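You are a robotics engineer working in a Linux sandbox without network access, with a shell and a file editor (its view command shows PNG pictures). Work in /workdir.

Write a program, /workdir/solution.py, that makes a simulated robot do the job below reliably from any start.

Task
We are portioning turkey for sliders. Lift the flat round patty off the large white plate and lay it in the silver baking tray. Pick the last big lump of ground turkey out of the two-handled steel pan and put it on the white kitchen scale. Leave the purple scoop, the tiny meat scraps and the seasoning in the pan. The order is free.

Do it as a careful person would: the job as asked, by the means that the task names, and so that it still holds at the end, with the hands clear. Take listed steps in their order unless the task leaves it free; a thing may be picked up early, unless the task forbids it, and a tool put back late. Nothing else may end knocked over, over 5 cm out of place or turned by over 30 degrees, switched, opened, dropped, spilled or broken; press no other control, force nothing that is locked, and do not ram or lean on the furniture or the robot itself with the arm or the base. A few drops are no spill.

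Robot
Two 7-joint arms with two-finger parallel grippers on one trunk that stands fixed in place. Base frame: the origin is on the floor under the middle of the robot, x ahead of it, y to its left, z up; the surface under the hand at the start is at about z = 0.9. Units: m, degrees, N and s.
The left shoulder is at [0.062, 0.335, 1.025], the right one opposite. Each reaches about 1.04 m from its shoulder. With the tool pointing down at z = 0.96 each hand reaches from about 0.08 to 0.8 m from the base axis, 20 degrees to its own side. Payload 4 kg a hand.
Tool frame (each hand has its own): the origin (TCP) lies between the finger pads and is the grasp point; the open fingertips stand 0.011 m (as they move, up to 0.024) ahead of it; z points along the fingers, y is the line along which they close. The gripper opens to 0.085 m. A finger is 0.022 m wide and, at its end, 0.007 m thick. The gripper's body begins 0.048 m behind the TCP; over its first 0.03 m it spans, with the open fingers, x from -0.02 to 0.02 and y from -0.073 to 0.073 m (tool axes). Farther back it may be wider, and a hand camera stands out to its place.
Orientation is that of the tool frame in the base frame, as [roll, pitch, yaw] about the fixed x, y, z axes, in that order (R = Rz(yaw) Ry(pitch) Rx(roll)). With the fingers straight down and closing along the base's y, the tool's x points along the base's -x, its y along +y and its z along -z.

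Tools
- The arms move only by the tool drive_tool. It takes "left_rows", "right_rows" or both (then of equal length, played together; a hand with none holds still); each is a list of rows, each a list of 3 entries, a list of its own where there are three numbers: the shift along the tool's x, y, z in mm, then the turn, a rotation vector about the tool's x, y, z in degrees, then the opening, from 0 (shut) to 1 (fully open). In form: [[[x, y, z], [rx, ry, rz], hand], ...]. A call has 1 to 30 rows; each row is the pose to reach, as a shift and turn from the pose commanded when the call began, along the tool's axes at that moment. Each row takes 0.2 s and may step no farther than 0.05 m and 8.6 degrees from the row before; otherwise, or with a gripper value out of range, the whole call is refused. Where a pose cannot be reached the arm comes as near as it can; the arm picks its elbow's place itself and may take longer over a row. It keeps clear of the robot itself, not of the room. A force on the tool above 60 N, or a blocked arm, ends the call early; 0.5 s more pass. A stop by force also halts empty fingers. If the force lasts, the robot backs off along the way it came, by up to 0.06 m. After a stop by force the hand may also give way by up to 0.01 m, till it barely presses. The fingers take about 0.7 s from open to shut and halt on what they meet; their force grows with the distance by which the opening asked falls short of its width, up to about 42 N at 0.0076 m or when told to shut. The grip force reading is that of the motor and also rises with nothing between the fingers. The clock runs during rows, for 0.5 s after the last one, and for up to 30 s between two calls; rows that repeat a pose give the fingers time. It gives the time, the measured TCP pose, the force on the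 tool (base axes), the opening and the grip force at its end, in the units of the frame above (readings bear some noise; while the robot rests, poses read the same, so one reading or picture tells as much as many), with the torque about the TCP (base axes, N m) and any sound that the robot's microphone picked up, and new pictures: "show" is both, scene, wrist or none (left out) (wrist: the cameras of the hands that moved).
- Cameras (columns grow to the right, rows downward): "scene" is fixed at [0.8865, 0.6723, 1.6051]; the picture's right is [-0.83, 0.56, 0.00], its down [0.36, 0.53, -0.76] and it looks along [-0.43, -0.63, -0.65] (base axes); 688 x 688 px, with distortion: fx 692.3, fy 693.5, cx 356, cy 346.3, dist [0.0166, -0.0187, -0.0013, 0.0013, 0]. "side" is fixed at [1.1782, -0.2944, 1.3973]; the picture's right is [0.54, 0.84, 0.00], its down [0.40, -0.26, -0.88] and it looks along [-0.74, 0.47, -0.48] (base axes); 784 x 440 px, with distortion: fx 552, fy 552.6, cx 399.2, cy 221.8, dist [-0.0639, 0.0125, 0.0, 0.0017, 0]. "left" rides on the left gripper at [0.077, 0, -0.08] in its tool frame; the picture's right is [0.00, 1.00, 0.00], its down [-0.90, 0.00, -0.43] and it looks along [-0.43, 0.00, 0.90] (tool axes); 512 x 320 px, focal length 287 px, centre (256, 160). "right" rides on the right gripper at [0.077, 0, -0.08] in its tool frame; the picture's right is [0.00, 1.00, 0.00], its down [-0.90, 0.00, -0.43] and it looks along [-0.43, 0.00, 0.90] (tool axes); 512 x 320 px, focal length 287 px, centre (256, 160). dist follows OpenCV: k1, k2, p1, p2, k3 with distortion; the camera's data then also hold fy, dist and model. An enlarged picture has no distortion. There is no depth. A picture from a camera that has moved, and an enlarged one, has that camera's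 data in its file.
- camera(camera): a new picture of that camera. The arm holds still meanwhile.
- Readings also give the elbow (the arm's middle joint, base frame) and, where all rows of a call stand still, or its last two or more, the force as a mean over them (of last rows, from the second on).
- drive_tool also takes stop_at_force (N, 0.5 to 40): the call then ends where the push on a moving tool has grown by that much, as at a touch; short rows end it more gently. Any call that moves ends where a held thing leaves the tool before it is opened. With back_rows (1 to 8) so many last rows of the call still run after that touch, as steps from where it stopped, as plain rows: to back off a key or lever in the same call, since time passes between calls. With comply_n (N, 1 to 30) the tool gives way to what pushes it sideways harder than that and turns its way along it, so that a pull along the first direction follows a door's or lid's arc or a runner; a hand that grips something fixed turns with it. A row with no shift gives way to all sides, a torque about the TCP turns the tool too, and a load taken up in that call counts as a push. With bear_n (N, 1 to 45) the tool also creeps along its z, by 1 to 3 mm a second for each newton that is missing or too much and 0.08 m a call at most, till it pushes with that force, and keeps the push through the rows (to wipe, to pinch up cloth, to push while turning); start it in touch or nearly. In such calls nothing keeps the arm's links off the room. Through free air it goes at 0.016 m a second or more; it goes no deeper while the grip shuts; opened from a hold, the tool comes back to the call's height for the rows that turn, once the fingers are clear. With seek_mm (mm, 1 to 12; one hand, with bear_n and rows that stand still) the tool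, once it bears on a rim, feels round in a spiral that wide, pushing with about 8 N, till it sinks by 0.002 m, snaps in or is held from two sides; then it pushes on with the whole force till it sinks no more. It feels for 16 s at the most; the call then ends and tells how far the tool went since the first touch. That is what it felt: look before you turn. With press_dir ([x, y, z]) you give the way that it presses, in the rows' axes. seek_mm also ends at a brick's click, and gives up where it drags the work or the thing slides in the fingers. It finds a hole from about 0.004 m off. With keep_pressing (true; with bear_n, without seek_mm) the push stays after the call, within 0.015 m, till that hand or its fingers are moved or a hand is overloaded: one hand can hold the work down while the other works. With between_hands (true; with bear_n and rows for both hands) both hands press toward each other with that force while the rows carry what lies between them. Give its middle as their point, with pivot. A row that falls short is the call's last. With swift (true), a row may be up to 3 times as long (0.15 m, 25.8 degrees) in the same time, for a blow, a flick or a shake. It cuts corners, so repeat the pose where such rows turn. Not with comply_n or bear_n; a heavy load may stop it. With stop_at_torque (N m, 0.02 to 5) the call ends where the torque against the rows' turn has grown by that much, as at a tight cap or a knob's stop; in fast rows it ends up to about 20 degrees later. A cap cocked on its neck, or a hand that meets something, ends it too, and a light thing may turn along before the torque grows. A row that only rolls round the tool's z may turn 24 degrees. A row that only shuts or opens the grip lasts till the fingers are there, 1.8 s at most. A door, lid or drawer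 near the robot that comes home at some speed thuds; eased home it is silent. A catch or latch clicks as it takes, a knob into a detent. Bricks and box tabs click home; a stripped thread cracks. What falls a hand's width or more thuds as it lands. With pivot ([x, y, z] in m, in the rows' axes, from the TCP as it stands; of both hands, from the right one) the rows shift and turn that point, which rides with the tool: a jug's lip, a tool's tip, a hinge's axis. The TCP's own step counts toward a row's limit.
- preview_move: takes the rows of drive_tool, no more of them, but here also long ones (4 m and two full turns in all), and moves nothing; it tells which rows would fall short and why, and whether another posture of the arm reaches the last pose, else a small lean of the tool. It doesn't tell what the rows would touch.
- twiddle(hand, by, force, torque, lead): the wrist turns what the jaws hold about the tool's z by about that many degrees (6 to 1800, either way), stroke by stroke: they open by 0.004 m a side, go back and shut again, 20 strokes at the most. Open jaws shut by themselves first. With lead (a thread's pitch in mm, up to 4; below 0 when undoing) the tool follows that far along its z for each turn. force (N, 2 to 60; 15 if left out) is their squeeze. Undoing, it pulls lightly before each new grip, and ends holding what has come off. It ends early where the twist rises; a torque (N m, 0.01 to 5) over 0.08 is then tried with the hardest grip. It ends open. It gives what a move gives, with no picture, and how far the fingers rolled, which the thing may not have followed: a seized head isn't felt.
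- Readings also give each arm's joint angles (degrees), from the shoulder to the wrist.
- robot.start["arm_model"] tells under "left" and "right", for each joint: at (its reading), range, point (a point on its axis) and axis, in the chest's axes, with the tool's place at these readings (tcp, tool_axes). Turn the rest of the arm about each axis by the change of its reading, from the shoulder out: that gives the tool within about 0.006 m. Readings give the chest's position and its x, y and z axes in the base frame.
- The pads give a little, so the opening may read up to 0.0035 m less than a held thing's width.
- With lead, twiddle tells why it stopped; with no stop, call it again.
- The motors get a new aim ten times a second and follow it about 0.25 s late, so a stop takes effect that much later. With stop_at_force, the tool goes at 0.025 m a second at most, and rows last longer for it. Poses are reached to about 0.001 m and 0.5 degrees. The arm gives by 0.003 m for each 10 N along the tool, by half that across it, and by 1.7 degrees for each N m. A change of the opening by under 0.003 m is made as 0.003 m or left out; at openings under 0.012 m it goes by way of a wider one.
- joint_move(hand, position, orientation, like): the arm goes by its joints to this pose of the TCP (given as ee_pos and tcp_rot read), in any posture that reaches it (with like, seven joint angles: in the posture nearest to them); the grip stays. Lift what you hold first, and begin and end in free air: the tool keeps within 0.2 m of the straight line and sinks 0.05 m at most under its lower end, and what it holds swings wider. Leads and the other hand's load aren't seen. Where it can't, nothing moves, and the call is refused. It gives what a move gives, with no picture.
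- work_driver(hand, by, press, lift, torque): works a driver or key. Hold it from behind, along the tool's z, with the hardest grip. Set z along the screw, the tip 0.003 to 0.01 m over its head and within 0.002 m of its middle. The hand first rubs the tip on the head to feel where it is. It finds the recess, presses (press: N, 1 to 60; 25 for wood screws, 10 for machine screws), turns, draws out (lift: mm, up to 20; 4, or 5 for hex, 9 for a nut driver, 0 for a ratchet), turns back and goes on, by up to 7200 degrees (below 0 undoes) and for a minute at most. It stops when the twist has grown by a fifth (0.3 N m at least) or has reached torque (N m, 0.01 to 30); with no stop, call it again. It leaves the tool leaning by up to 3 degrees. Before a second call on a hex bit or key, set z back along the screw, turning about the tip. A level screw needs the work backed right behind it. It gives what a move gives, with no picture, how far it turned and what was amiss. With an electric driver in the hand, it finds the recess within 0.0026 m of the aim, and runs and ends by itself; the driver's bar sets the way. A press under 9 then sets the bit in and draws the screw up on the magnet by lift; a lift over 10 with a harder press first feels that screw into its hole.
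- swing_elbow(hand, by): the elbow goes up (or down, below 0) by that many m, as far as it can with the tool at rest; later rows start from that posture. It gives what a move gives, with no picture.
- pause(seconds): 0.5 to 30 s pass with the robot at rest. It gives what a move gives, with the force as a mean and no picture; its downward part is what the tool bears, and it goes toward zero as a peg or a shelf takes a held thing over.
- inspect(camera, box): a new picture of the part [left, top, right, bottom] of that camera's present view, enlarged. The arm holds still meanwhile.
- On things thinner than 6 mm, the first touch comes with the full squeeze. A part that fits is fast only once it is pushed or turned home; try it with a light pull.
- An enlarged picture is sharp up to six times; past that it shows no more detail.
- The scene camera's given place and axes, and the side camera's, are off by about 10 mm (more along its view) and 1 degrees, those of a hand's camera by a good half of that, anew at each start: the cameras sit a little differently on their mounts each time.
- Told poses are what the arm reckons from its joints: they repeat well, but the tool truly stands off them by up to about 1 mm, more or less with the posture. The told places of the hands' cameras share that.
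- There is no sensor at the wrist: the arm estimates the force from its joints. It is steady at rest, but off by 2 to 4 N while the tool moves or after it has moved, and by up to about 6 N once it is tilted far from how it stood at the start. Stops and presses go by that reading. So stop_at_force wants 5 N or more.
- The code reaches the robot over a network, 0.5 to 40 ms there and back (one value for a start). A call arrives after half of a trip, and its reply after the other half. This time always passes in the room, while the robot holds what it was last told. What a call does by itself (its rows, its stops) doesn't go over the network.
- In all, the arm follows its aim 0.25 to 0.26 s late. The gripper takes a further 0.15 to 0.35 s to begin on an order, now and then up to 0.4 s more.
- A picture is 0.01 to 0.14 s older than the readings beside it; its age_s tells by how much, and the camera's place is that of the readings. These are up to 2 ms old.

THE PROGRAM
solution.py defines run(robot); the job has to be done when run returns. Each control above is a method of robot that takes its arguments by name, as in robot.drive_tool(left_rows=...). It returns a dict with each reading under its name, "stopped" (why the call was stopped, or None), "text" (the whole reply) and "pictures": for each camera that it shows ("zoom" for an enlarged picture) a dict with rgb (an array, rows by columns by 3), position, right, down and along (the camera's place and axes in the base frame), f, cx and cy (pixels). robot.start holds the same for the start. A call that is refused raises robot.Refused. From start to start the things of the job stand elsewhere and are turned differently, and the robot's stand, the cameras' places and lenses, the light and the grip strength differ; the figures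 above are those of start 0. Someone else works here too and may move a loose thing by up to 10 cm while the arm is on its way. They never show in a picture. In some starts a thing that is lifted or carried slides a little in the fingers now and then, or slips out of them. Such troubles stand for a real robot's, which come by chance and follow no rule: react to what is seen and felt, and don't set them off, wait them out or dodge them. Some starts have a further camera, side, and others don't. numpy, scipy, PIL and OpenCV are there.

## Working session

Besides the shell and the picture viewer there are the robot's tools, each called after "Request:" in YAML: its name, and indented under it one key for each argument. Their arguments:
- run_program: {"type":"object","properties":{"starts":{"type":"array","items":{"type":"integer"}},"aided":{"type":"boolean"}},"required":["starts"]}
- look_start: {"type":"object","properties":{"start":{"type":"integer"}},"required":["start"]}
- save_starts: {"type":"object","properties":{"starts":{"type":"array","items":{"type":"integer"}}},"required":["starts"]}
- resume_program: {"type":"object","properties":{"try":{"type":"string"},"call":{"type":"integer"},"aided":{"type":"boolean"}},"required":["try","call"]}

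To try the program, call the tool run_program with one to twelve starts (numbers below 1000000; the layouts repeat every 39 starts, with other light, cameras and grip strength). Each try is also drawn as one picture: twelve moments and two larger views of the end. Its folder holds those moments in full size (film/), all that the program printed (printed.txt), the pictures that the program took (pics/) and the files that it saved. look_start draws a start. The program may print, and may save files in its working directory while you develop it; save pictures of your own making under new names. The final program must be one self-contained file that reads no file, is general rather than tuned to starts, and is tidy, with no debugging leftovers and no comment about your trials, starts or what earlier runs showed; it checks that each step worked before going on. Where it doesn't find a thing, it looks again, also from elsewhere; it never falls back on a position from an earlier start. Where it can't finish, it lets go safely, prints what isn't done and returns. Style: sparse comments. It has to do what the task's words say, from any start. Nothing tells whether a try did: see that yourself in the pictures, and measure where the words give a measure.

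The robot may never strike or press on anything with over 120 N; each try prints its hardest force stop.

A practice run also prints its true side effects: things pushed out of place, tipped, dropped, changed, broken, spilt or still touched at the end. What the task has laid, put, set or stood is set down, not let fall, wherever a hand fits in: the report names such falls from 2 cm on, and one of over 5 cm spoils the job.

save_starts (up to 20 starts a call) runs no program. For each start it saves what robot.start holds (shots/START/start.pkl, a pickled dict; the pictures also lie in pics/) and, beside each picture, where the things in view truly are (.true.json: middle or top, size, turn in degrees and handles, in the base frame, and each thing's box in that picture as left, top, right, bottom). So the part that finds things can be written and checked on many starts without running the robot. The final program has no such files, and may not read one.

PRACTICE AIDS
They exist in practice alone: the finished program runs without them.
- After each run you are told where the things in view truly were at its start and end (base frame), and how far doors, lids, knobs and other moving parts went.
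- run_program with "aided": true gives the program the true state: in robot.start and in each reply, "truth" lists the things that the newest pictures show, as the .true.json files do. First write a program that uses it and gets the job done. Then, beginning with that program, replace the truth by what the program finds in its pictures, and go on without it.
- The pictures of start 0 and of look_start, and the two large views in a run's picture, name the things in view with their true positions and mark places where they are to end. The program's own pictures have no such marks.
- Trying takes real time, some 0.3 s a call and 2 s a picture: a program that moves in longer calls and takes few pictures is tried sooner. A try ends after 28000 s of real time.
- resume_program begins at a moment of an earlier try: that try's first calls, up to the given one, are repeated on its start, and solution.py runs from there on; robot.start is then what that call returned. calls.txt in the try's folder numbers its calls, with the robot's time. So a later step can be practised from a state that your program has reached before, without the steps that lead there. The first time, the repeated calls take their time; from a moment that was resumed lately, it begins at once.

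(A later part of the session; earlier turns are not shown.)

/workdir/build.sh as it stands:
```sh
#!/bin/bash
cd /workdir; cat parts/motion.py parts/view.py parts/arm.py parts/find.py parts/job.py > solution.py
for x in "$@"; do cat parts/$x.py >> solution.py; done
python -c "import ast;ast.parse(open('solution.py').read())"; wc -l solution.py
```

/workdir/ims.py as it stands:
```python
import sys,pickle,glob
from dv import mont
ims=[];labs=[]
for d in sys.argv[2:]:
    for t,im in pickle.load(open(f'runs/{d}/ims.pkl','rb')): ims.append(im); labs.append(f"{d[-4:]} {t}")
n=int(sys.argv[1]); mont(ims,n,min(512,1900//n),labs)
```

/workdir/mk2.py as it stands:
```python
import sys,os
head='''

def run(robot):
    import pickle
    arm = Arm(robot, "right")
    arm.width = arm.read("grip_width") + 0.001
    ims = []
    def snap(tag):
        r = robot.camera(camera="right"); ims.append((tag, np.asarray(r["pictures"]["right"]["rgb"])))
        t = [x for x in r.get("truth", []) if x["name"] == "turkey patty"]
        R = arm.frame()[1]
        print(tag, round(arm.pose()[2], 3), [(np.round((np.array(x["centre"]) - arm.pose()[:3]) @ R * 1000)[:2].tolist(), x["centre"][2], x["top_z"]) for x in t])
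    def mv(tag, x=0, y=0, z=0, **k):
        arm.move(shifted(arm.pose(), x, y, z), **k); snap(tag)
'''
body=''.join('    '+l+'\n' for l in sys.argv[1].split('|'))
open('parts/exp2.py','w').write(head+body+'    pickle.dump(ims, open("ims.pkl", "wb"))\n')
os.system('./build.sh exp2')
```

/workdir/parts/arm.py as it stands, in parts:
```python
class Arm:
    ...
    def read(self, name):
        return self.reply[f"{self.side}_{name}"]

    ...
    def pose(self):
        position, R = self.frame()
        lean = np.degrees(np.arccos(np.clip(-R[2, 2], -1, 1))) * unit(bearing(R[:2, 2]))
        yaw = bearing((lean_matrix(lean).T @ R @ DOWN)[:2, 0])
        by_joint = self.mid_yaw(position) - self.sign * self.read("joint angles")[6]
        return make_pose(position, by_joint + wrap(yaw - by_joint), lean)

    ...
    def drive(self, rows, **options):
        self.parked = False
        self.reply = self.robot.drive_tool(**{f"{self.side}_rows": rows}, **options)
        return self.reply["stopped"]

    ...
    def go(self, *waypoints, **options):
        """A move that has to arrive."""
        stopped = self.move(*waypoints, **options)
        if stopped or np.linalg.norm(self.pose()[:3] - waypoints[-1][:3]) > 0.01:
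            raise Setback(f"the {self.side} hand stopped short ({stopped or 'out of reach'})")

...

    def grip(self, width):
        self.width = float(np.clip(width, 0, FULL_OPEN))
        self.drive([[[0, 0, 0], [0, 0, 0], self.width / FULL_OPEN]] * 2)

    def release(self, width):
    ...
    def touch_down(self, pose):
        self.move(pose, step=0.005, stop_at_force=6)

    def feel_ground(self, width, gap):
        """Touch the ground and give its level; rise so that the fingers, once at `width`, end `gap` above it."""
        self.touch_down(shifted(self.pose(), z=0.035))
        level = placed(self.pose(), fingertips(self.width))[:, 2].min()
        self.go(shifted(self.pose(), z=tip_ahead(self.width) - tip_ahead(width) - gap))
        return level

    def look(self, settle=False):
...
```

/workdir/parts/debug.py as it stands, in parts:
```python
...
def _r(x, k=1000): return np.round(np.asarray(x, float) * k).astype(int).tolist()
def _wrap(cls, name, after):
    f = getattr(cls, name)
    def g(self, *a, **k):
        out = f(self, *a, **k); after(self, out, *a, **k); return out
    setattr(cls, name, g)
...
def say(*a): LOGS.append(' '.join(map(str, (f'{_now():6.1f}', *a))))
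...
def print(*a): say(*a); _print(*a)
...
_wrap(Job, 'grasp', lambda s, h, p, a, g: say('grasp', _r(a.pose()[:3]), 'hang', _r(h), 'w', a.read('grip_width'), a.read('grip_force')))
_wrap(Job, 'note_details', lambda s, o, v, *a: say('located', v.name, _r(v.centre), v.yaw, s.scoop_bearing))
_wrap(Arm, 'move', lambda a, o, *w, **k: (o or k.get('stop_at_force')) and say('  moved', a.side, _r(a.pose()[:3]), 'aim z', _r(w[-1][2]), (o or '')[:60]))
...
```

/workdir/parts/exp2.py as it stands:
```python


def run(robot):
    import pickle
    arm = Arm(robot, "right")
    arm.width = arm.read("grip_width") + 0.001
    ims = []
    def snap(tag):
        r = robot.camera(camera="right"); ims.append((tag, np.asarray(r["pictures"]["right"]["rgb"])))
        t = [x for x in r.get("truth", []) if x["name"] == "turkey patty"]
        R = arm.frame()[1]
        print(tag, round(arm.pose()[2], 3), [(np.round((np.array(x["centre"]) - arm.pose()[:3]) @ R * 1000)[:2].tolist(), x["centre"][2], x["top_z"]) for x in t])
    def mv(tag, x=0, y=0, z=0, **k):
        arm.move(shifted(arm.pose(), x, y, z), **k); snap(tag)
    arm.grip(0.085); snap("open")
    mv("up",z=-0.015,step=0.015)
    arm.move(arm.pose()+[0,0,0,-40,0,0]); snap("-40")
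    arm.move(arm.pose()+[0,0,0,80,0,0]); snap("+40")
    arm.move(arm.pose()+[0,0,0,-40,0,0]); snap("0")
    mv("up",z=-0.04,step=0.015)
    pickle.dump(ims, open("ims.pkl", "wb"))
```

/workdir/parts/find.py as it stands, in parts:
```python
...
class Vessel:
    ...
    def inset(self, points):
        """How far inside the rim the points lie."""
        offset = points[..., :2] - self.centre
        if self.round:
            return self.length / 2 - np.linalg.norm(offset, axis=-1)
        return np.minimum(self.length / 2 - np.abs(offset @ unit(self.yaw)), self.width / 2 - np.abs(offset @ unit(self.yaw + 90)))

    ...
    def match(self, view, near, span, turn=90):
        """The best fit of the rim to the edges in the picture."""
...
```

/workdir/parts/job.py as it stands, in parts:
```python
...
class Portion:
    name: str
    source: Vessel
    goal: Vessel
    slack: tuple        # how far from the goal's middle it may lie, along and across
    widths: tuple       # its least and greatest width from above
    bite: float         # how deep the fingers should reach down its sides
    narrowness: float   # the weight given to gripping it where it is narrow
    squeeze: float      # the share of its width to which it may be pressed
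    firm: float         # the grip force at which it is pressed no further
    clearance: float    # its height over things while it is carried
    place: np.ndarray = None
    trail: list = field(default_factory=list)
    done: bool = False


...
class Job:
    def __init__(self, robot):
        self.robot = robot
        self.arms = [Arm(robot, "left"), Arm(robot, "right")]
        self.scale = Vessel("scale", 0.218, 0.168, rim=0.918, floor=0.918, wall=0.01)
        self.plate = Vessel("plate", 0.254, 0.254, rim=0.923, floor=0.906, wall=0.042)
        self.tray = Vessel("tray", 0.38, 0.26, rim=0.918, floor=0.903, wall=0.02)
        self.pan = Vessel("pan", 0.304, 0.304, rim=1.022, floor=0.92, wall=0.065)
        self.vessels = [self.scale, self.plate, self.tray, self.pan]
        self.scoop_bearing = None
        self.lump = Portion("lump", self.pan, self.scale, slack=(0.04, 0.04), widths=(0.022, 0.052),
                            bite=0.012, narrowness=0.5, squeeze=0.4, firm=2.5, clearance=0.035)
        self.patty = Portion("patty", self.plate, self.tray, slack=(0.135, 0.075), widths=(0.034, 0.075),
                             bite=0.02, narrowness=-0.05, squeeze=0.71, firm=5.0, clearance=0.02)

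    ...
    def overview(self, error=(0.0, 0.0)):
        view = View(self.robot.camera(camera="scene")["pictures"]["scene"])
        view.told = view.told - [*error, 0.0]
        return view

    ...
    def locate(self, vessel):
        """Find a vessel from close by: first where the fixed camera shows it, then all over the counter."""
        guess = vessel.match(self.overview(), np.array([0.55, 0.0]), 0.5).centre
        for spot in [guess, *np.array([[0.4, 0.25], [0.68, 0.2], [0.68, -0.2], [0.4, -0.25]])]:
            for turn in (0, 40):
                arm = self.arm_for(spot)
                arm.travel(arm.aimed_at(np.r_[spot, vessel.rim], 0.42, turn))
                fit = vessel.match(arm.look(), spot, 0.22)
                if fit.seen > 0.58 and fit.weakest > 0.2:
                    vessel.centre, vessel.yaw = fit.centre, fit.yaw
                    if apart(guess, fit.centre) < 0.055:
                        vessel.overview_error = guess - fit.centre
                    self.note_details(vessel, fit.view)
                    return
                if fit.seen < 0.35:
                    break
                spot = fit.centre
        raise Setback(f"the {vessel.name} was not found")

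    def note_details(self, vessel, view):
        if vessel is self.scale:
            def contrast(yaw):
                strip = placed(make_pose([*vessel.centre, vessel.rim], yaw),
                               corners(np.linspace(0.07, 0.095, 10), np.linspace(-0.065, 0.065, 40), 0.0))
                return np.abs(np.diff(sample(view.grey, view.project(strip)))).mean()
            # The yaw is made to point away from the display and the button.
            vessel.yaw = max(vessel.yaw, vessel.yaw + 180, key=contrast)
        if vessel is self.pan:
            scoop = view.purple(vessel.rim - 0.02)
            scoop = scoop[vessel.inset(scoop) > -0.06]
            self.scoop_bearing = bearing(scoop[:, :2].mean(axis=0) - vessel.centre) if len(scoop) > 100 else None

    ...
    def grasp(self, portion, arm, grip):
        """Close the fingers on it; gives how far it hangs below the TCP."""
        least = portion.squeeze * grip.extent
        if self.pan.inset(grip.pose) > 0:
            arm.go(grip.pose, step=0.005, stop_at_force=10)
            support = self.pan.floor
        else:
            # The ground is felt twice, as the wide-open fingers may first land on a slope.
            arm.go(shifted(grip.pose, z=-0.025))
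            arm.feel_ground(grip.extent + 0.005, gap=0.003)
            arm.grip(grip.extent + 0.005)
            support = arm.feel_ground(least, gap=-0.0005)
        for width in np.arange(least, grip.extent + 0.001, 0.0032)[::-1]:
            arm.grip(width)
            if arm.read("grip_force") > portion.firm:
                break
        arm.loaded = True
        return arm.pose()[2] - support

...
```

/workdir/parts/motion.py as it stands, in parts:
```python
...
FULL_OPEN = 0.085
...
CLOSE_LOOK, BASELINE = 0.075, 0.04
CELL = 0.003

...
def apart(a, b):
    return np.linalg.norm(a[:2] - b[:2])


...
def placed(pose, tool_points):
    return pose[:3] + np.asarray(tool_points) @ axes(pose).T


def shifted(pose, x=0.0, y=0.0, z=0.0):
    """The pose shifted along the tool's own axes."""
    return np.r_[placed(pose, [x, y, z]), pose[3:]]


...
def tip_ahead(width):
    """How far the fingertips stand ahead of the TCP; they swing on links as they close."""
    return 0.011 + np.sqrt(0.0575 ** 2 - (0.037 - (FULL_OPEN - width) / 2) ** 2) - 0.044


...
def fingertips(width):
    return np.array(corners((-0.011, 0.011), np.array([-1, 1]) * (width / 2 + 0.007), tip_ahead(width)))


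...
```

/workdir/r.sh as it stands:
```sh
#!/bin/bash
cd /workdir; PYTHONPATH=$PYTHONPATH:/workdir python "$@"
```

Request:
resume_program:
  try: "runs/014_start367"
  call: 106
  aided: true

```text
start 367: the program ran to its end; ended at 145 s after 12 calls; force stops 0; side effects: none; picture: runs/022_start367/film.png
truly, at the start (base frame, m): turkey patty middle [0.695, -0.152, 0.915]; baking tray middle [0.397, 0.195, 0.909], turned 95.0 degrees; ground turkey lump middle [0.783, 0.147, 0.936]; kitchen scale pan top [0.38, -0.162, 0.918], turned 0.0 degrees; kitchen scale tare button middle [0.435, -0.266, 0.919], slid to -0.0 (shut 0.0, open 0.002); kitchen scale middle [0.38, -0.18, 0.909], turned 0.0 degrees; purple portion scoop middle [0.654, 0.077, 0.984], turned 45.0 degrees; white patty plate middle [0.64, -0.184, 0.912], turned -90.0 degrees; ground turkey scrap middle [0.665, 0.206, 0.935]; parsley leaf middle [0.682, 0.181, 0.92], turned -90.0 degrees; ground turkey scrap middle [0.694, 0.213, 0.923]; onion bit middle [0.704, 0.1, 0.921], turned -90.0 degrees; parsley leaf middle [0.702, 0.078, 0.92], turned -90.0 degrees; parsley leaf middle [0.732, 0.237, 0.92], turned -90.0 degrees; steel mixing pan middle [0.751, 0.15, 0.969], turned -90.0 degrees; parsley leaf middle [0.711, 0.081, 0.92], turned -90.0 degrees
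truly, at the end (base frame, m): turkey patty middle [0.414, 0.118, 0.913]; baking tray middle [0.397, 0.195, 0.909], turned 95.0 degrees; ground turkey lump middle [0.382, -0.161, 0.935]; kitchen scale pan top [0.38, -0.162, 0.918], turned 0.0 degrees; purple portion scoop middle [0.654, 0.077, 0.984], turned 45.0 degrees; ground turkey scrap middle [0.665, 0.206, 0.935]; parsley leaf middle [0.682, 0.181, 0.92], turned -90.0 degrees; ground turkey scrap middle [0.694, 0.213, 0.923]; onion bit middle [0.704, 0.1, 0.921], turned -90.0 degrees; parsley leaf middle [0.702, 0.078, 0.92], turned -90.0 degrees; kitchen scale middle [0.38, -0.18, 0.909], turned 0.0 degrees; parsley leaf middle [0.711, 0.081, 0.92], turned -90.0 degrees; parsley leaf middle [0.722, 0.074, 0.92], turned -90.0 degrees; steel mixing pan middle [0.751, 0.15, 0.969], turned -90.0 degrees; parsley leaf middle [0.732, 0.237, 0.92], turned -90.0 degrees; bamboo chopping board middle [0.756, 0.171, 0.908], turned -90.0 degrees
truly, parts that move: kitchen scale tare button slides from 0 (shut) to 2 (open) mm: -0 at the start, -0 to -0 on the way, -0 at the end
open 0.924 [([-6.0, 17.0], 0.913, 0.925)]
up 0.939 [([-7.0, 17.0], 0.913, 0.924)]
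-40 0.939 [([5.0, 17.0], 0.913, 0.924)]
+40 0.939 [([-16.0, 8.0], 0.913, 0.924)]
0 0.939 [([-7.0, 16.0], 0.913, 0.924)]
up 0.98 [([-7.0, 17.0], 0.913, 0.924)]
```

Request:
resume_program:
  try: "runs/014_start378"
  call: 107
  aided: true

```text
start 378: the program ran to its end; ended at 153 s after 12 calls; force stops 0; side effects: none; picture: runs/023_start378/film.png
truly, at the start (base frame, m): turkey patty middle [0.645, -0.152, 0.915]; baking tray middle [0.357, 0.244, 0.909], turned -90.0 degrees; ground turkey lump middle [0.733, 0.147, 0.936]; kitchen scale pan top [0.33, -0.162, 0.918], turned 0.0 degrees; kitchen scale middle [0.33, -0.18, 0.909], turned 0.0 degrees; kitchen scale tare button middle [0.385, -0.266, 0.919], slid to -0.0 (shut 0.0, open 0.002); purple portion scoop middle [0.604, 0.077, 0.984], turned 45.0 degrees; white patty plate middle [0.59, -0.184, 0.912], turned -90.0 degrees; ground turkey scrap middle [0.615, 0.206, 0.935]; ground turkey scrap middle [0.644, 0.213, 0.923]; parsley leaf middle [0.672, 0.074, 0.92], turned -90.0 degrees; steel mixing pan middle [0.701, 0.15, 0.969], turned -90.0 degrees
truly, at the end (base frame, m): turkey patty middle [0.358, 0.171, 0.913]; baking tray middle [0.357, 0.244, 0.909], turned -90.0 degrees; ground turkey lump middle [0.325, -0.168, 0.936]; kitchen scale pan top [0.33, -0.162, 0.918], turned 0.0 degrees; ground turkey scrap middle [0.615, 0.206, 0.935]; purple portion scoop middle [0.604, 0.077, 0.984], turned 45.0 degrees; ground turkey scrap middle [0.644, 0.213, 0.923]; parsley leaf middle [0.682, 0.237, 0.92], turned -90.0 degrees; parsley leaf middle [0.672, 0.074, 0.92], turned -90.0 degrees; steel mixing pan middle [0.701, 0.15, 0.969], turned -90.0 degrees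; bamboo chopping board middle [0.706, 0.171, 0.908], turned -90.0 degrees; kitchen scale middle [0.33, -0.18, 0.909], turned 0.0 degrees; slider bun middle [0.63, 0.675, 0.922]; white patty plate middle [0.59, -0.184, 0.912], turned -90.0 degrees
truly, parts that move: kitchen scale tare button slides from 0 (shut) to 2 (open) mm: -0 at the start, -0 to -0 on the way, -0 at the end; induction plate heat dial turns from 210 (shut) to 0 (open) degrees: 210 at the start, 210 to 210 on the way, 210 at the end
open 0.925 [([-7.0, 9.0], 0.913, 0.925)]
up 0.94 [([-7.0, 9.0], 0.913, 0.925)]
-40 0.94 [([0.0, 11.0], 0.913, 0.925)]
+40 0.939 [([-10.0, 2.0], 0.913, 0.925)]
0 0.94 [([-6.0, 8.0], 0.913, 0.925)]
up 0.98 [([-7.0, 8.0], 0.913, 0.925)]
```

```bash
cd /workdir && ./r.sh ims.py 6 021_start389 022_start367 023_start378
```

```text
(no output)
```

View /tmp/m.png

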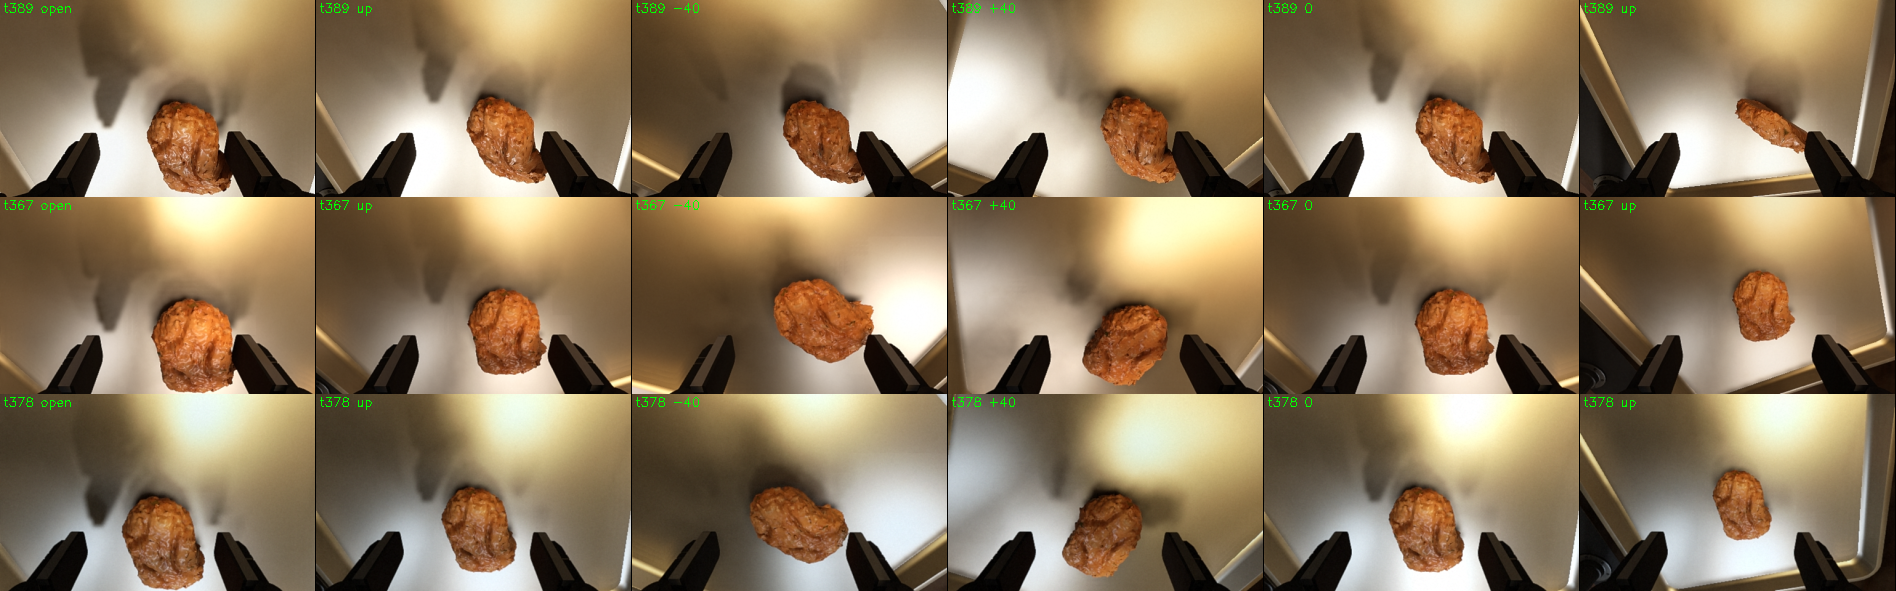

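```bash
cd /workdir && python mk2.py 'arm.grip(0.085); snap("open")|mv("up",z=-0.015,step=0.015)|mv("out",y=0.045,z=-0.045,step=0.012)|robot.pause(seconds=1); snap("wait")'
```

```text
802 solution.py
```

Request:
resume_program:
  try: "runs/014_start389"
  call: 105
  aided: true

```text
start 389: the program ran to its end; ended at 138 s after 8 calls; force stops 0; side effects: none; picture: runs/024_start389/film.png
truly, at the start (base frame, m): turkey patty middle [0.695, -0.102, 0.915]; baking tray middle [0.375, 0.26, 0.909], turned 80.0 degrees; ground turkey lump middle [0.783, 0.198, 0.936]; kitchen scale pan top [0.38, -0.112, 0.918], turned 0.0 degrees; kitchen scale middle [0.38, -0.13, 0.909], turned 0.0 degrees; kitchen scale tare button middle [0.435, -0.216, 0.919], slid to -0.0 (shut 0.0, open 0.002); white patty plate middle [0.64, -0.133, 0.912], turned -90.0 degrees; purple portion scoop middle [0.654, 0.127, 0.984], turned 45.0 degrees; parsley leaf middle [0.722, 0.124, 0.92], turned -90.0 degrees; ground turkey scrap middle [0.665, 0.256, 0.935]
truly, at the end (base frame, m): turkey patty middle [0.41, 0.164, 0.914]; baking tray middle [0.375, 0.26, 0.909], turned 80.0 degrees; ground turkey lump middle [0.384, -0.113, 0.935]; kitchen scale pan top [0.38, -0.112, 0.918], turned 0.0 degrees; purple portion scoop middle [0.654, 0.127, 0.984], turned 45.0 degrees; ground turkey scrap middle [0.665, 0.256, 0.935]; ground turkey scrap middle [0.694, 0.263, 0.923]; kitchen scale middle [0.38, -0.13, 0.909], turned 0.0 degrees; parsley leaf middle [0.722, 0.124, 0.92], turned -90.0 degrees; steel mixing pan middle [0.751, 0.2, 0.969], turned -90.0 degrees; parsley leaf middle [0.732, 0.288, 0.92], turned -90.0 degrees; bamboo chopping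 board middle [0.756, 0.221, 0.908], turned -90.0 degrees; white patty plate middle [0.64, -0.134, 0.912], turned -90.0 degrees; kitchen scale tare button middle [0.435, -0.216, 0.919], slid to -0.0 (shut 0.0, open 0.002); parsley leaf middle [0.809, 0.206, 0.92], turned -90.0 degrees
truly, parts that move: kitchen scale tare button slides from 0 (shut) to 2 (open) mm: -0 at the start, -0 to -0 on the way, -0 at the end
open 0.925 [([-9.0, 18.0], 0.915, 0.931)]
up 0.94 [([-10.0, 20.0], 0.921, 0.938)]
out 0.985 [([-16.0, 13.0], 0.915, 0.926)]
wait 0.985 [([-16.0, 13.0], 0.914, 0.925)]
```

```bash
cd /workdir && python mk2.py 'arm.grip(0.085); snap("open")|mv("up",z=-0.015,step=0.015)|mv("out",y=0.05,z=-0.04,step=0.033)|robot.pause(seconds=1); snap("wait")'
```

```text
802 solution.py
```

Request:
resume_program:
  try: "runs/014_start389"
  call: 105
  aided: true

```text
start 389: the program ran to its end; ended at 137 s after 8 calls; force stops 0; side effects: none; picture: runs/025_start389/film.png
truly, at the start (base frame, m): turkey patty middle [0.695, -0.102, 0.915]; baking tray middle [0.375, 0.26, 0.909], turned 80.0 degrees; ground turkey lump middle [0.783, 0.198, 0.936]; kitchen scale pan top [0.38, -0.112, 0.918], turned 0.0 degrees; kitchen scale middle [0.38, -0.13, 0.909], turned 0.0 degrees; kitchen scale tare button middle [0.435, -0.216, 0.919], slid to -0.0 (shut 0.0, open 0.002); white patty plate middle [0.64, -0.133, 0.912], turned -90.0 degrees; purple portion scoop middle [0.654, 0.127, 0.984], turned 45.0 degrees; parsley leaf middle [0.722, 0.124, 0.92], turned -90.0 degrees; ground turkey scrap middle [0.665, 0.256, 0.935]
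truly, at the end (base frame, m): turkey patty middle [0.435, 0.123, 0.915]; baking tray middle [0.375, 0.26, 0.909], turned 80.0 degrees; ground turkey lump middle [0.384, -0.113, 0.935]; kitchen scale pan top [0.38, -0.112, 0.918], turned 0.0 degrees; purple portion scoop middle [0.654, 0.127, 0.984], turned 45.0 degrees; ground turkey scrap middle [0.665, 0.256, 0.935]; ground turkey scrap middle [0.694, 0.263, 0.923]; kitchen scale middle [0.38, -0.13, 0.909], turned 0.0 degrees; parsley leaf middle [0.722, 0.124, 0.92], turned -90.0 degrees; steel mixing pan middle [0.751, 0.2, 0.969], turned -90.0 degrees; parsley leaf middle [0.732, 0.288, 0.92], turned -90.0 degrees; bamboo chopping board middle [0.756, 0.221, 0.908], turned -90.0 degrees; white patty plate middle [0.64, -0.134, 0.912], turned -90.0 degrees; kitchen scale tare button middle [0.435, -0.216, 0.919], slid to -0.0 (shut 0.0, open 0.002); parsley leaf middle [0.809, 0.206, 0.92], turned -90.0 degrees
truly, parts that move: kitchen scale tare button slides from 0 (shut) to 2 (open) mm: -0 at the start, -0 to -0 on the way, -0 at the end
open 0.925 [([-9.0, 18.0], 0.915, 0.931)]
up 0.94 [([-10.0, 20.0], 0.92, 0.937)]
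out 0.98 [([-27.0, 52.0], 0.93, 0.962)]
wait 0.98 [([-47.0, 44.0], 0.915, 0.926)]
```

```bash
cd /workdir && ./r.sh ims.py 4 024_start389 025_start389
```

```text
(no output)
```

View /tmp/m.png

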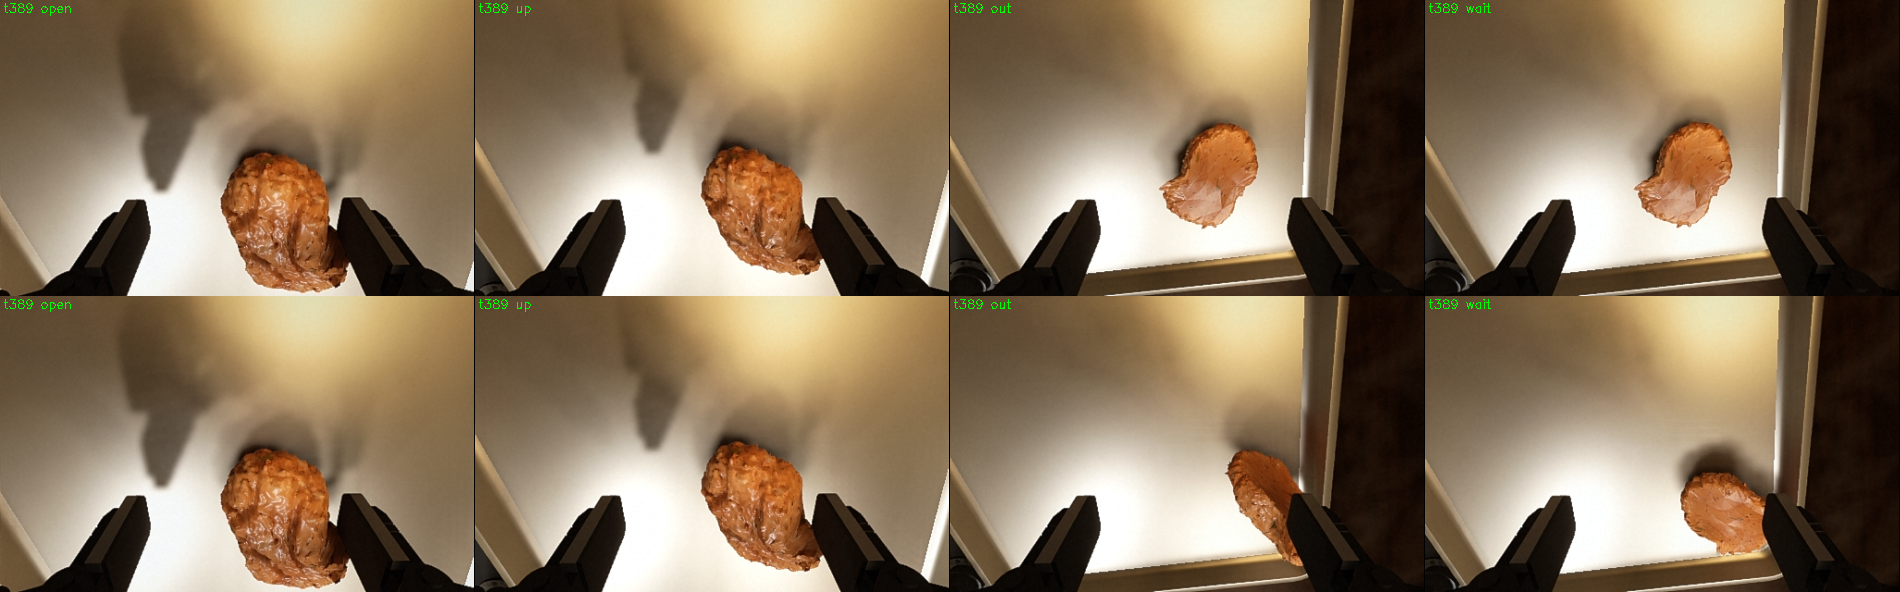

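```bash
cd /workdir; for s in 389 367 378 422; do l=$(sed -n '/plan patty/,$p' runs/014_start$s/log.txt | grep "moved right" | sed -n 2p); t=$(echo $l | awk '{print $1}'); echo $s $l | cut -c1-60; grep " $t s" runs/014_start$s/calls.txt; grep "plan patty" runs/014_start$s/log.txt | sed -n 2p; done
python mk2.py 'ext = arm.read("grip_width") - 0.005; least = 0.71 * ext; arm.width = ext + 0.005; print("start", arm.read("ft_force"), arm.read("grip_width"))|arm.move(shifted(arm.pose(), z=-0.001))|for w in np.arange(least, ext + 0.001, 0.0032)[::-1]:|    dz = 1000 * (tip_ahead(arm.width) - tip_ahead(w)); arm.width = float(w); arm.drive([[[0, 0, dz], [0, 0, 0], w / FULL_OPEN]] * 2); print(round(w, 4), arm.read("grip_width"), arm.read("grip_force"), arm.read("ft_force")[2], round(arm.pose()[2] - tip_ahead(w), 4))|snap("shut")|mv("lift",z=-0.036)|robot.pause(seconds=5); snap("wait5")|arm.touch_down(shifted(arm.pose(), z=0.036)); snap("down")|arm.grip(0.075); snap("open")|mv("up",z=-0.06,step=0.015)'
```

```text
389 117.3 moved right [696, -100, 924] aim z 892 stopped in 
92 117.3 s drive_tool
 109.3 plan patty [695, -101, 920] [-149.    0.    0.] [60, 82, 20]
367 118.6 moved right [696, -151, 924] aim z 891 stopped in 
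93 118.6 s drive_tool
 110.5 plan patty [695, -151, 920] [-149.    0.    0.] [61, 83, 20]
378 128.7 moved right [645, -151, 925] aim z 892 stopped in 
94 128.7 s drive_tool
 119.8 plan patty [645, -151, 922] [-147.    0.    0.] [59, 81, 20]
422 120.1 moved right [695, -150, 924] aim z 893 stopped in 
94 120.1 s drive_tool
 112.0 plan patty [696, -150, 920] [-153.    0.    0.] [61, 83, 22]
808 solution.py
```

Request:
resume_program:
  try: "runs/014_start389"
  call: 92
  aided: true

```text
start 389: the program ran to its end; ended at 138 s after 18 calls; force stops 0; side effects: none; picture: runs/026_start389/film.png
truly, at the start (base frame, m): turkey patty middle [0.695, -0.102, 0.915]; baking tray middle [0.375, 0.26, 0.909], turned 80.0 degrees; ground turkey lump middle [0.783, 0.198, 0.936]; kitchen scale pan top [0.38, -0.112, 0.918], turned 0.0 degrees; kitchen scale middle [0.38, -0.13, 0.909], turned 0.0 degrees; kitchen scale tare button middle [0.435, -0.216, 0.919], slid to -0.0 (shut 0.0, open 0.002); white patty plate middle [0.64, -0.133, 0.912], turned -90.0 degrees; purple portion scoop middle [0.654, 0.127, 0.984], turned 45.0 degrees; parsley leaf middle [0.722, 0.124, 0.92], turned -90.0 degrees; ground turkey scrap middle [0.665, 0.256, 0.935]
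truly, at the end (base frame, m): turkey patty middle [0.695, -0.101, 0.917]; baking tray middle [0.375, 0.26, 0.909], turned 80.0 degrees; ground turkey lump middle [0.384, -0.113, 0.935]; kitchen scale pan top [0.38, -0.112, 0.918], turned 0.0 degrees; white patty plate middle [0.64, -0.133, 0.912], turned -90.0 degrees; purple portion scoop middle [0.654, 0.127, 0.984], turned 45.0 degrees; parsley leaf middle [0.722, 0.124, 0.92], turned -90.0 degrees; patty press middle [0.785, -0.355, 0.937], turned -90.0 degrees; kitchen scale tare button middle [0.435, -0.216, 0.919], slid to -0.0 (shut 0.0, open 0.002); steel mixing pan middle [0.751, 0.2, 0.969], turned -90.0 degrees; kitchen scale middle [0.38, -0.13, 0.909], turned 0.0 degrees; parsley leaf middle [0.809, 0.206, 0.92], turned -90.0 degrees; bamboo chopping board middle [0.756, 0.221, 0.908], turned -90.0 degrees; ground turkey scrap middle [0.665, 0.256, 0.935]; ground turkey scrap middle [0.694, 0.263, 0.923]; parsley leaf middle [0.732, 0.288, 0.92], turned -90.0 degrees
truly, parts that move: kitchen scale tare button slides from 0 (shut) to 2 (open) mm: -0 at the start, -0 to -0 on the way, -0 at the end
start [0.7, 0.3, 1.7] 0.0645
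0.0582 0.0549 1.1 2.0 0.9076
0.055 0.0549 1.1 1.8 0.9069
0.0518 0.0507 0.9 0.4 0.9073
0.0486 0.048 1.3 2.2 0.9075
0.0454 0.0444 1.1 1.8 0.9074
0.0422 0.0417 1.6 0.4 0.9079
shut 0.93 [([-2.0, 0.0], 0.916, 0.928)]
lift 0.966 [([-2.0, -0.0], 0.951, 0.963)]
wait5 0.966 [([-3.0, -0.0], 0.948, 0.96)]
down 0.93 [([-2.0, -0.0], 0.916, 0.928)]
open 0.93 [([-2.0, -0.0], 0.917, 0.928)]
up 0.99 [([-4.0, -0.0], 0.917, 0.928)]
```

Request:
resume_program:
  try: "runs/014_start422"
  call: 94
  aided: true

```text
start 422: the program ran to its end; ended at 139 s after 18 calls; force stops 0; side effects: none; picture: runs/027_start422/film.png
truly, at the start (base frame, m): turkey patty middle [0.695, -0.152, 0.915]; baking tray middle [0.372, 0.302, 0.909], turned 89.0 degrees; ground turkey lump middle [0.783, 0.147, 0.936]; kitchen scale pan top [0.38, -0.162, 0.918], turned 0.0 degrees; kitchen scale middle [0.38, -0.18, 0.909], turned 0.0 degrees; kitchen scale tare button middle [0.435, -0.266, 0.919], slid to -0.0 (shut 0.0, open 0.002); white patty plate middle [0.64, -0.184, 0.912], turned -90.0 degrees; purple portion scoop middle [0.654, 0.077, 0.984], turned 45.0 degrees; parsley leaf middle [0.722, 0.074, 0.92], turned -90.0 degrees; ground turkey scrap middle [0.665, 0.206, 0.935]; steel mixing pan middle [0.751, 0.15, 0.969], turned -90.0 degrees
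truly, at the end (base frame, m): turkey patty middle [0.694, -0.15, 0.916]; baking tray middle [0.372, 0.302, 0.909], turned 89.0 degrees; ground turkey lump middle [0.385, -0.162, 0.936]; kitchen scale pan top [0.38, -0.162, 0.918], turned 0.0 degrees; white patty plate middle [0.64, -0.184, 0.912], turned -90.0 degrees; purple portion scoop middle [0.654, 0.077, 0.984], turned 45.0 degrees; parsley leaf middle [0.722, 0.074, 0.92], turned -90.0 degrees; patty press middle [0.785, -0.405, 0.937], turned -90.0 degrees; kitchen scale tare button middle [0.435, -0.266, 0.919], slid to -0.0 (shut 0.0, open 0.002); steel mixing pan middle [0.751, 0.15, 0.969], turned -90.0 degrees; kitchen scale middle [0.38, -0.18, 0.909], turned 0.0 degrees; parsley leaf middle [0.809, 0.156, 0.92], turned -90.0 degrees; bamboo chopping board middle [0.756, 0.171, 0.908], turned -90.0 degrees; ground turkey scrap middle [0.665, 0.206, 0.935]; ground turkey scrap middle [0.694, 0.213, 0.923]
truly, parts that move: kitchen scale tare button slides from 0 (shut) to 2 (open) mm: -0 at the start, -0 to -0 on the way, -0 at the end
start [1.5, 0.2, 1.5] 0.0664
0.0596 0.0568 0.8 -1.0 0.9079
0.0564 0.0564 0.1 -0.9 0.9071
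0.0532 0.0519 1.2 0.3 0.9077
0.05 0.0496 1.0 -0.4 0.908
0.0468 0.0461 1.4 -0.2 0.9079
0.0436 0.0435 1.1 -0.1 0.9081
shut 0.93 [([-2.0, -0.0], 0.916, 0.928)]
lift 0.966 [([-2.0, -0.0], 0.951, 0.962)]
wait5 0.966 [([-2.0, 0.0], 0.949, 0.96)]
down 0.93 [([-2.0, -1.0], 0.916, 0.928)]
open 0.93 [([-2.0, -1.0], 0.916, 0.927)]
up 0.99 [([-2.0, -1.0], 0.916, 0.927)]
```

Request:
resume_program:
  try: "runs/014_start367"
  call: 93
  aided: true

```text
start 367: the program ran to its end; ended at 139 s after 18 calls; force stops 0; side effects: none; picture: runs/028_start367/film.png
truly, at the start (base frame, m): turkey patty middle [0.695, -0.152, 0.915]; baking tray middle [0.397, 0.195, 0.909], turned 95.0 degrees; ground turkey lump middle [0.783, 0.147, 0.936]; kitchen scale pan top [0.38, -0.162, 0.918], turned 0.0 degrees; kitchen scale tare button middle [0.435, -0.266, 0.919], slid to -0.0 (shut 0.0, open 0.002); kitchen scale middle [0.38, -0.18, 0.909], turned 0.0 degrees; purple portion scoop middle [0.654, 0.077, 0.984], turned 45.0 degrees; white patty plate middle [0.64, -0.184, 0.912], turned -90.0 degrees; ground turkey scrap middle [0.665, 0.206, 0.935]; parsley leaf middle [0.682, 0.181, 0.92], turned -90.0 degrees; ground turkey scrap middle [0.694, 0.213, 0.923]; onion bit middle [0.704, 0.1, 0.921], turned -90.0 degrees; parsley leaf middle [0.702, 0.078, 0.92], turned -90.0 degrees; parsley leaf middle [0.732, 0.237, 0.92], turned -90.0 degrees; steel mixing pan middle [0.751, 0.15, 0.969], turned -90.0 degrees; parsley leaf middle [0.711, 0.081, 0.92], turned -90.0 degrees
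truly, at the end (base frame, m): turkey patty middle [0.694, -0.151, 0.916]; baking tray middle [0.397, 0.195, 0.909], turned 95.0 degrees; ground turkey lump middle [0.382, -0.161, 0.935]; kitchen scale pan top [0.38, -0.162, 0.918], turned 0.0 degrees; white patty plate middle [0.64, -0.184, 0.912], turned -90.0 degrees; purple portion scoop middle [0.654, 0.077, 0.984], turned 45.0 degrees; parsley leaf middle [0.722, 0.074, 0.92], turned -90.0 degrees; parsley leaf middle [0.702, 0.078, 0.92], turned -90.0 degrees; parsley leaf middle [0.711, 0.081, 0.92], turned -90.0 degrees; onion bit middle [0.704, 0.1, 0.921], turned -90.0 degrees; patty press middle [0.785, -0.405, 0.937], turned -90.0 degrees; kitchen scale tare button middle [0.435, -0.266, 0.919], slid to -0.0 (shut 0.0, open 0.002); steel mixing pan middle [0.751, 0.15, 0.969], turned -90.0 degrees; kitchen scale middle [0.38, -0.18, 0.909], turned 0.0 degrees; parsley leaf middle [0.838, 0.137, 0.92], turned -90.0 degrees; parsley leaf middle [0.809, 0.156, 0.92], turned -90.0 degrees
truly, parts that move: kitchen scale tare button slides from 0 (shut) to 2 (open) mm: -0 at the start, -0 to -0 on the way, -0 at the end
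start [-0.8, -0.3, 0.6] 0.0664
0.0596 0.0596 0.9 -0.6 0.9075
0.0564 0.0548 0.3 -0.7 0.908
0.0532 0.0525 1.0 -0.3 0.9076
0.05 0.0487 1.1 -0.9 0.908
0.0468 0.0464 1.3 -0.6 0.9076
0.0436 0.0428 2.2 -0.7 0.9076
shut 0.93 [([-2.0, -1.0], 0.916, 0.928)]
lift 0.965 [([-1.0, -1.0], 0.95, 0.962)]
wait5 0.965 [([-1.0, -1.0], 0.949, 0.961)]
down 0.93 [([-1.0, -0.0], 0.916, 0.928)]
open 0.93 [([-1.0, -0.0], 0.916, 0.927)]
up 0.99 [([-2.0, -1.0], 0.916, 0.927)]
```

```bash
cd /workdir && python - <<'EOF'
def sub(f,a,b):
    s=open(f).read(); assert s.count(a)==1,(f,a,s.count(a)); open(f,'w').write(s.replace(a,b))
sub('parts/arm.py','''    def grip(self, width):
        self.width = float(np.clip(width, 0, FULL_OPEN))
        self.drive([[[0, 0, 0], [0, 0, 0], self.width / FULL_OPEN]] * 2)
''','''    def grip(self, width, level=False):
        """With `level` the hand rises as it closes, so that the fingertips do not sink onto the meat's edge."""
        before, self.width = self.width, float(np.clip(width, 0, FULL_OPEN))
        shift = tip_ahead(before) - tip_ahead(self.width) if level else 0.0
        self.drive([[[0, 0, 1000 * shift], [0, 0, 0], self.width / FULL_OPEN]] * 2)
''')
sub('parts/arm.py','''    def feel_ground(self, width, gap):
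        """Touch the ground and give its level; rise so that the fingers, once at `width`, end `gap` above it."""
        self.touch_down(shifted(self.pose(), z=0.035))
        level = placed(self.pose(), fingertips(self.width))[:, 2].min()
        self.go(shifted(self.pose(), z=tip_ahead(self.width) - tip_ahead(width) - gap))
        return level
''','''    def feel_ground(self):
        """Touch the ground with the fingertips and stop just above it; gives its height."""
        self.touch_down(shifted(self.pose(), z=0.035))
        height = placed(self.pose(), fingertips(self.width))[:, 2].min()
        self.go(shifted(self.pose(), z=-0.001))
        return height
''')
sub('parts/job.py','''        least = portion.squeeze * grip.extent
        if self.pan.inset(grip.pose) > 0:
''','''        in_pan = self.pan.inset(grip.pose) > 0
        if in_pan:
''')
sub('parts/job.py','''            arm.feel_ground(grip.extent + 0.005, gap=0.003)
            arm.grip(grip.extent + 0.005)
            support = arm.feel_ground(least, gap=-0.0005)
        for width in np.arange(least, grip.extent + 0.001, 0.0032)[::-1]:
            arm.grip(width)
            if arm.read("grip_force") > portion.firm:
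                break
''','''            arm.feel_ground()
            arm.grip(grip.extent + 0.005, level=True)
            support = arm.feel_ground()
        least = np.interp(grip.extent, portion.widths, portion.squeezed)
        for width in np.arange(least, grip.extent + 0.001, GRIP_STEP)[::-1]:
            arm.grip(width, level=not in_pan)
            if arm.read("grip_force") > portion.firm:
                break
        if arm.read("grip_force") < SLACK_GRIP:
            arm.grip(arm.read("grip_width") - GRIP_STEP, level=not in_pan)
''')
sub('parts/job.py','''    squeeze: float      # the share of its width to which it may be pressed
''','''    squeezed: tuple     # what it is pressed down to from those two widths
''')
sub('parts/job.py','bite=0.012, narrowness=0.5, squeeze=0.4, firm=2.5','squeezed=(0.009, 0.021), bite=0.012, narrowness=0.5, firm=2.5')
sub('parts/job.py','bite=0.02, narrowness=-0.05, squeeze=0.71, firm=5.0','squeezed=(0.031, 0.0495), bite=0.02, narrowness=-0.05, firm=5.0')
sub('parts/job.py','''    widths: tuple       # its least and greatest width from above
    bite: float         # how deep the fingers should reach down its sides
    narrowness: float   # the weight given to gripping it where it is narrow
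    squeezed: tuple     # what it is pressed down to from those two widths
''','''    widths: tuple       # its least and greatest width from above
    squeezed: tuple     # what the grip makes of those two widths
    bite: float         # how deep the fingers should reach down its sides
    narrowness: float   # the weight given to gripping it where it is narrow
''')
sub('parts/motion.py','CELL = 0.003','GRIP_STEP, SLACK_GRIP = 0.0032, 0.6\nCELL = 0.003')
sub('parts/job.py','''                    if apart(guess, fit.centre) < 0.055:
                        vessel.overview_error = guess - fit.centre
''','''                    self.align_overview(vessel, guess)
''')
sub('parts/job.py','''    def note_details(self''','''    def align_overview(self, vessel, guess):
        """Note how far off the fixed camera shows it, so that this camera can tell when it is moved."""
        fit = vessel.match(self.overview(), vessel.centre, 0.14, turn=9)
        shown = fit.centre if fit.seen > 0.5 else guess
        if apart(shown, vessel.centre) < 0.14:
            vessel.overview_error = shown - vessel.centre

    def note_details(self''')
sub('parts/debug.py',"say('located', v.name, _r(v.centre), v.yaw, s.scoop_bearing)","say('located', v.name, _r(v.centre), v.yaw, s.scoop_bearing, 'err', _r(v.overview_error))")
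EOF
cat >> parts/debug.py <<'EOF'
_wrap(Job, 'lies_on_goal', lambda s, o, p, piece: say('ongoal', p.name, o, _r(piece.centre), _r([piece.length, piece.width, piece.top])))
_rel = Arm.release
def _release(self, *a, **k):
    say('release', self.side, _r(self.pose()[:3])); return _rel(self, *a, **k)
Arm.release = _release
EOF
cat > summ.py <<'EOF'
import sys,glob,re,numpy as np
for f in sorted(glob.glob(f'runs/{sys.argv[1]}_start*/log.txt')):
    L=open(f).read().splitlines(); out=[]; rel=None
    for l in L:
        w=l.split()
        if w[1]=='grasp': out.append(f"| w{float(w[-2])*1000:.0f} F{w[-1]}")
        if w[1]=='share' and w[2].startswith('sees'): out.append(f"{w[3]}/{w[5]}")
        if w[1]=='release': rel=np.array(eval(l[l.index('['):]))
        if w[1]=='ongoal' and rel is not None:
            a,b=[eval(x) for x in re.findall(r'\[.*?\]',l)]; out.append(f"{w[2]} {w[3]} off {np.hypot(*(a-rel[:2])):.0f} {b}"); rel=None
        if w[1]=='Setback:': out.append('SETBACK '+' '.join(w[2:9]))
    err=max(np.hypot(*eval(l.split('err')[1])) for l in L if ' located ' in l)
    print(f.split('start')[1][:-8],f'err{err:.0f}',*out)
EOF
./build.sh debug
```

```text
848 solution.py
```

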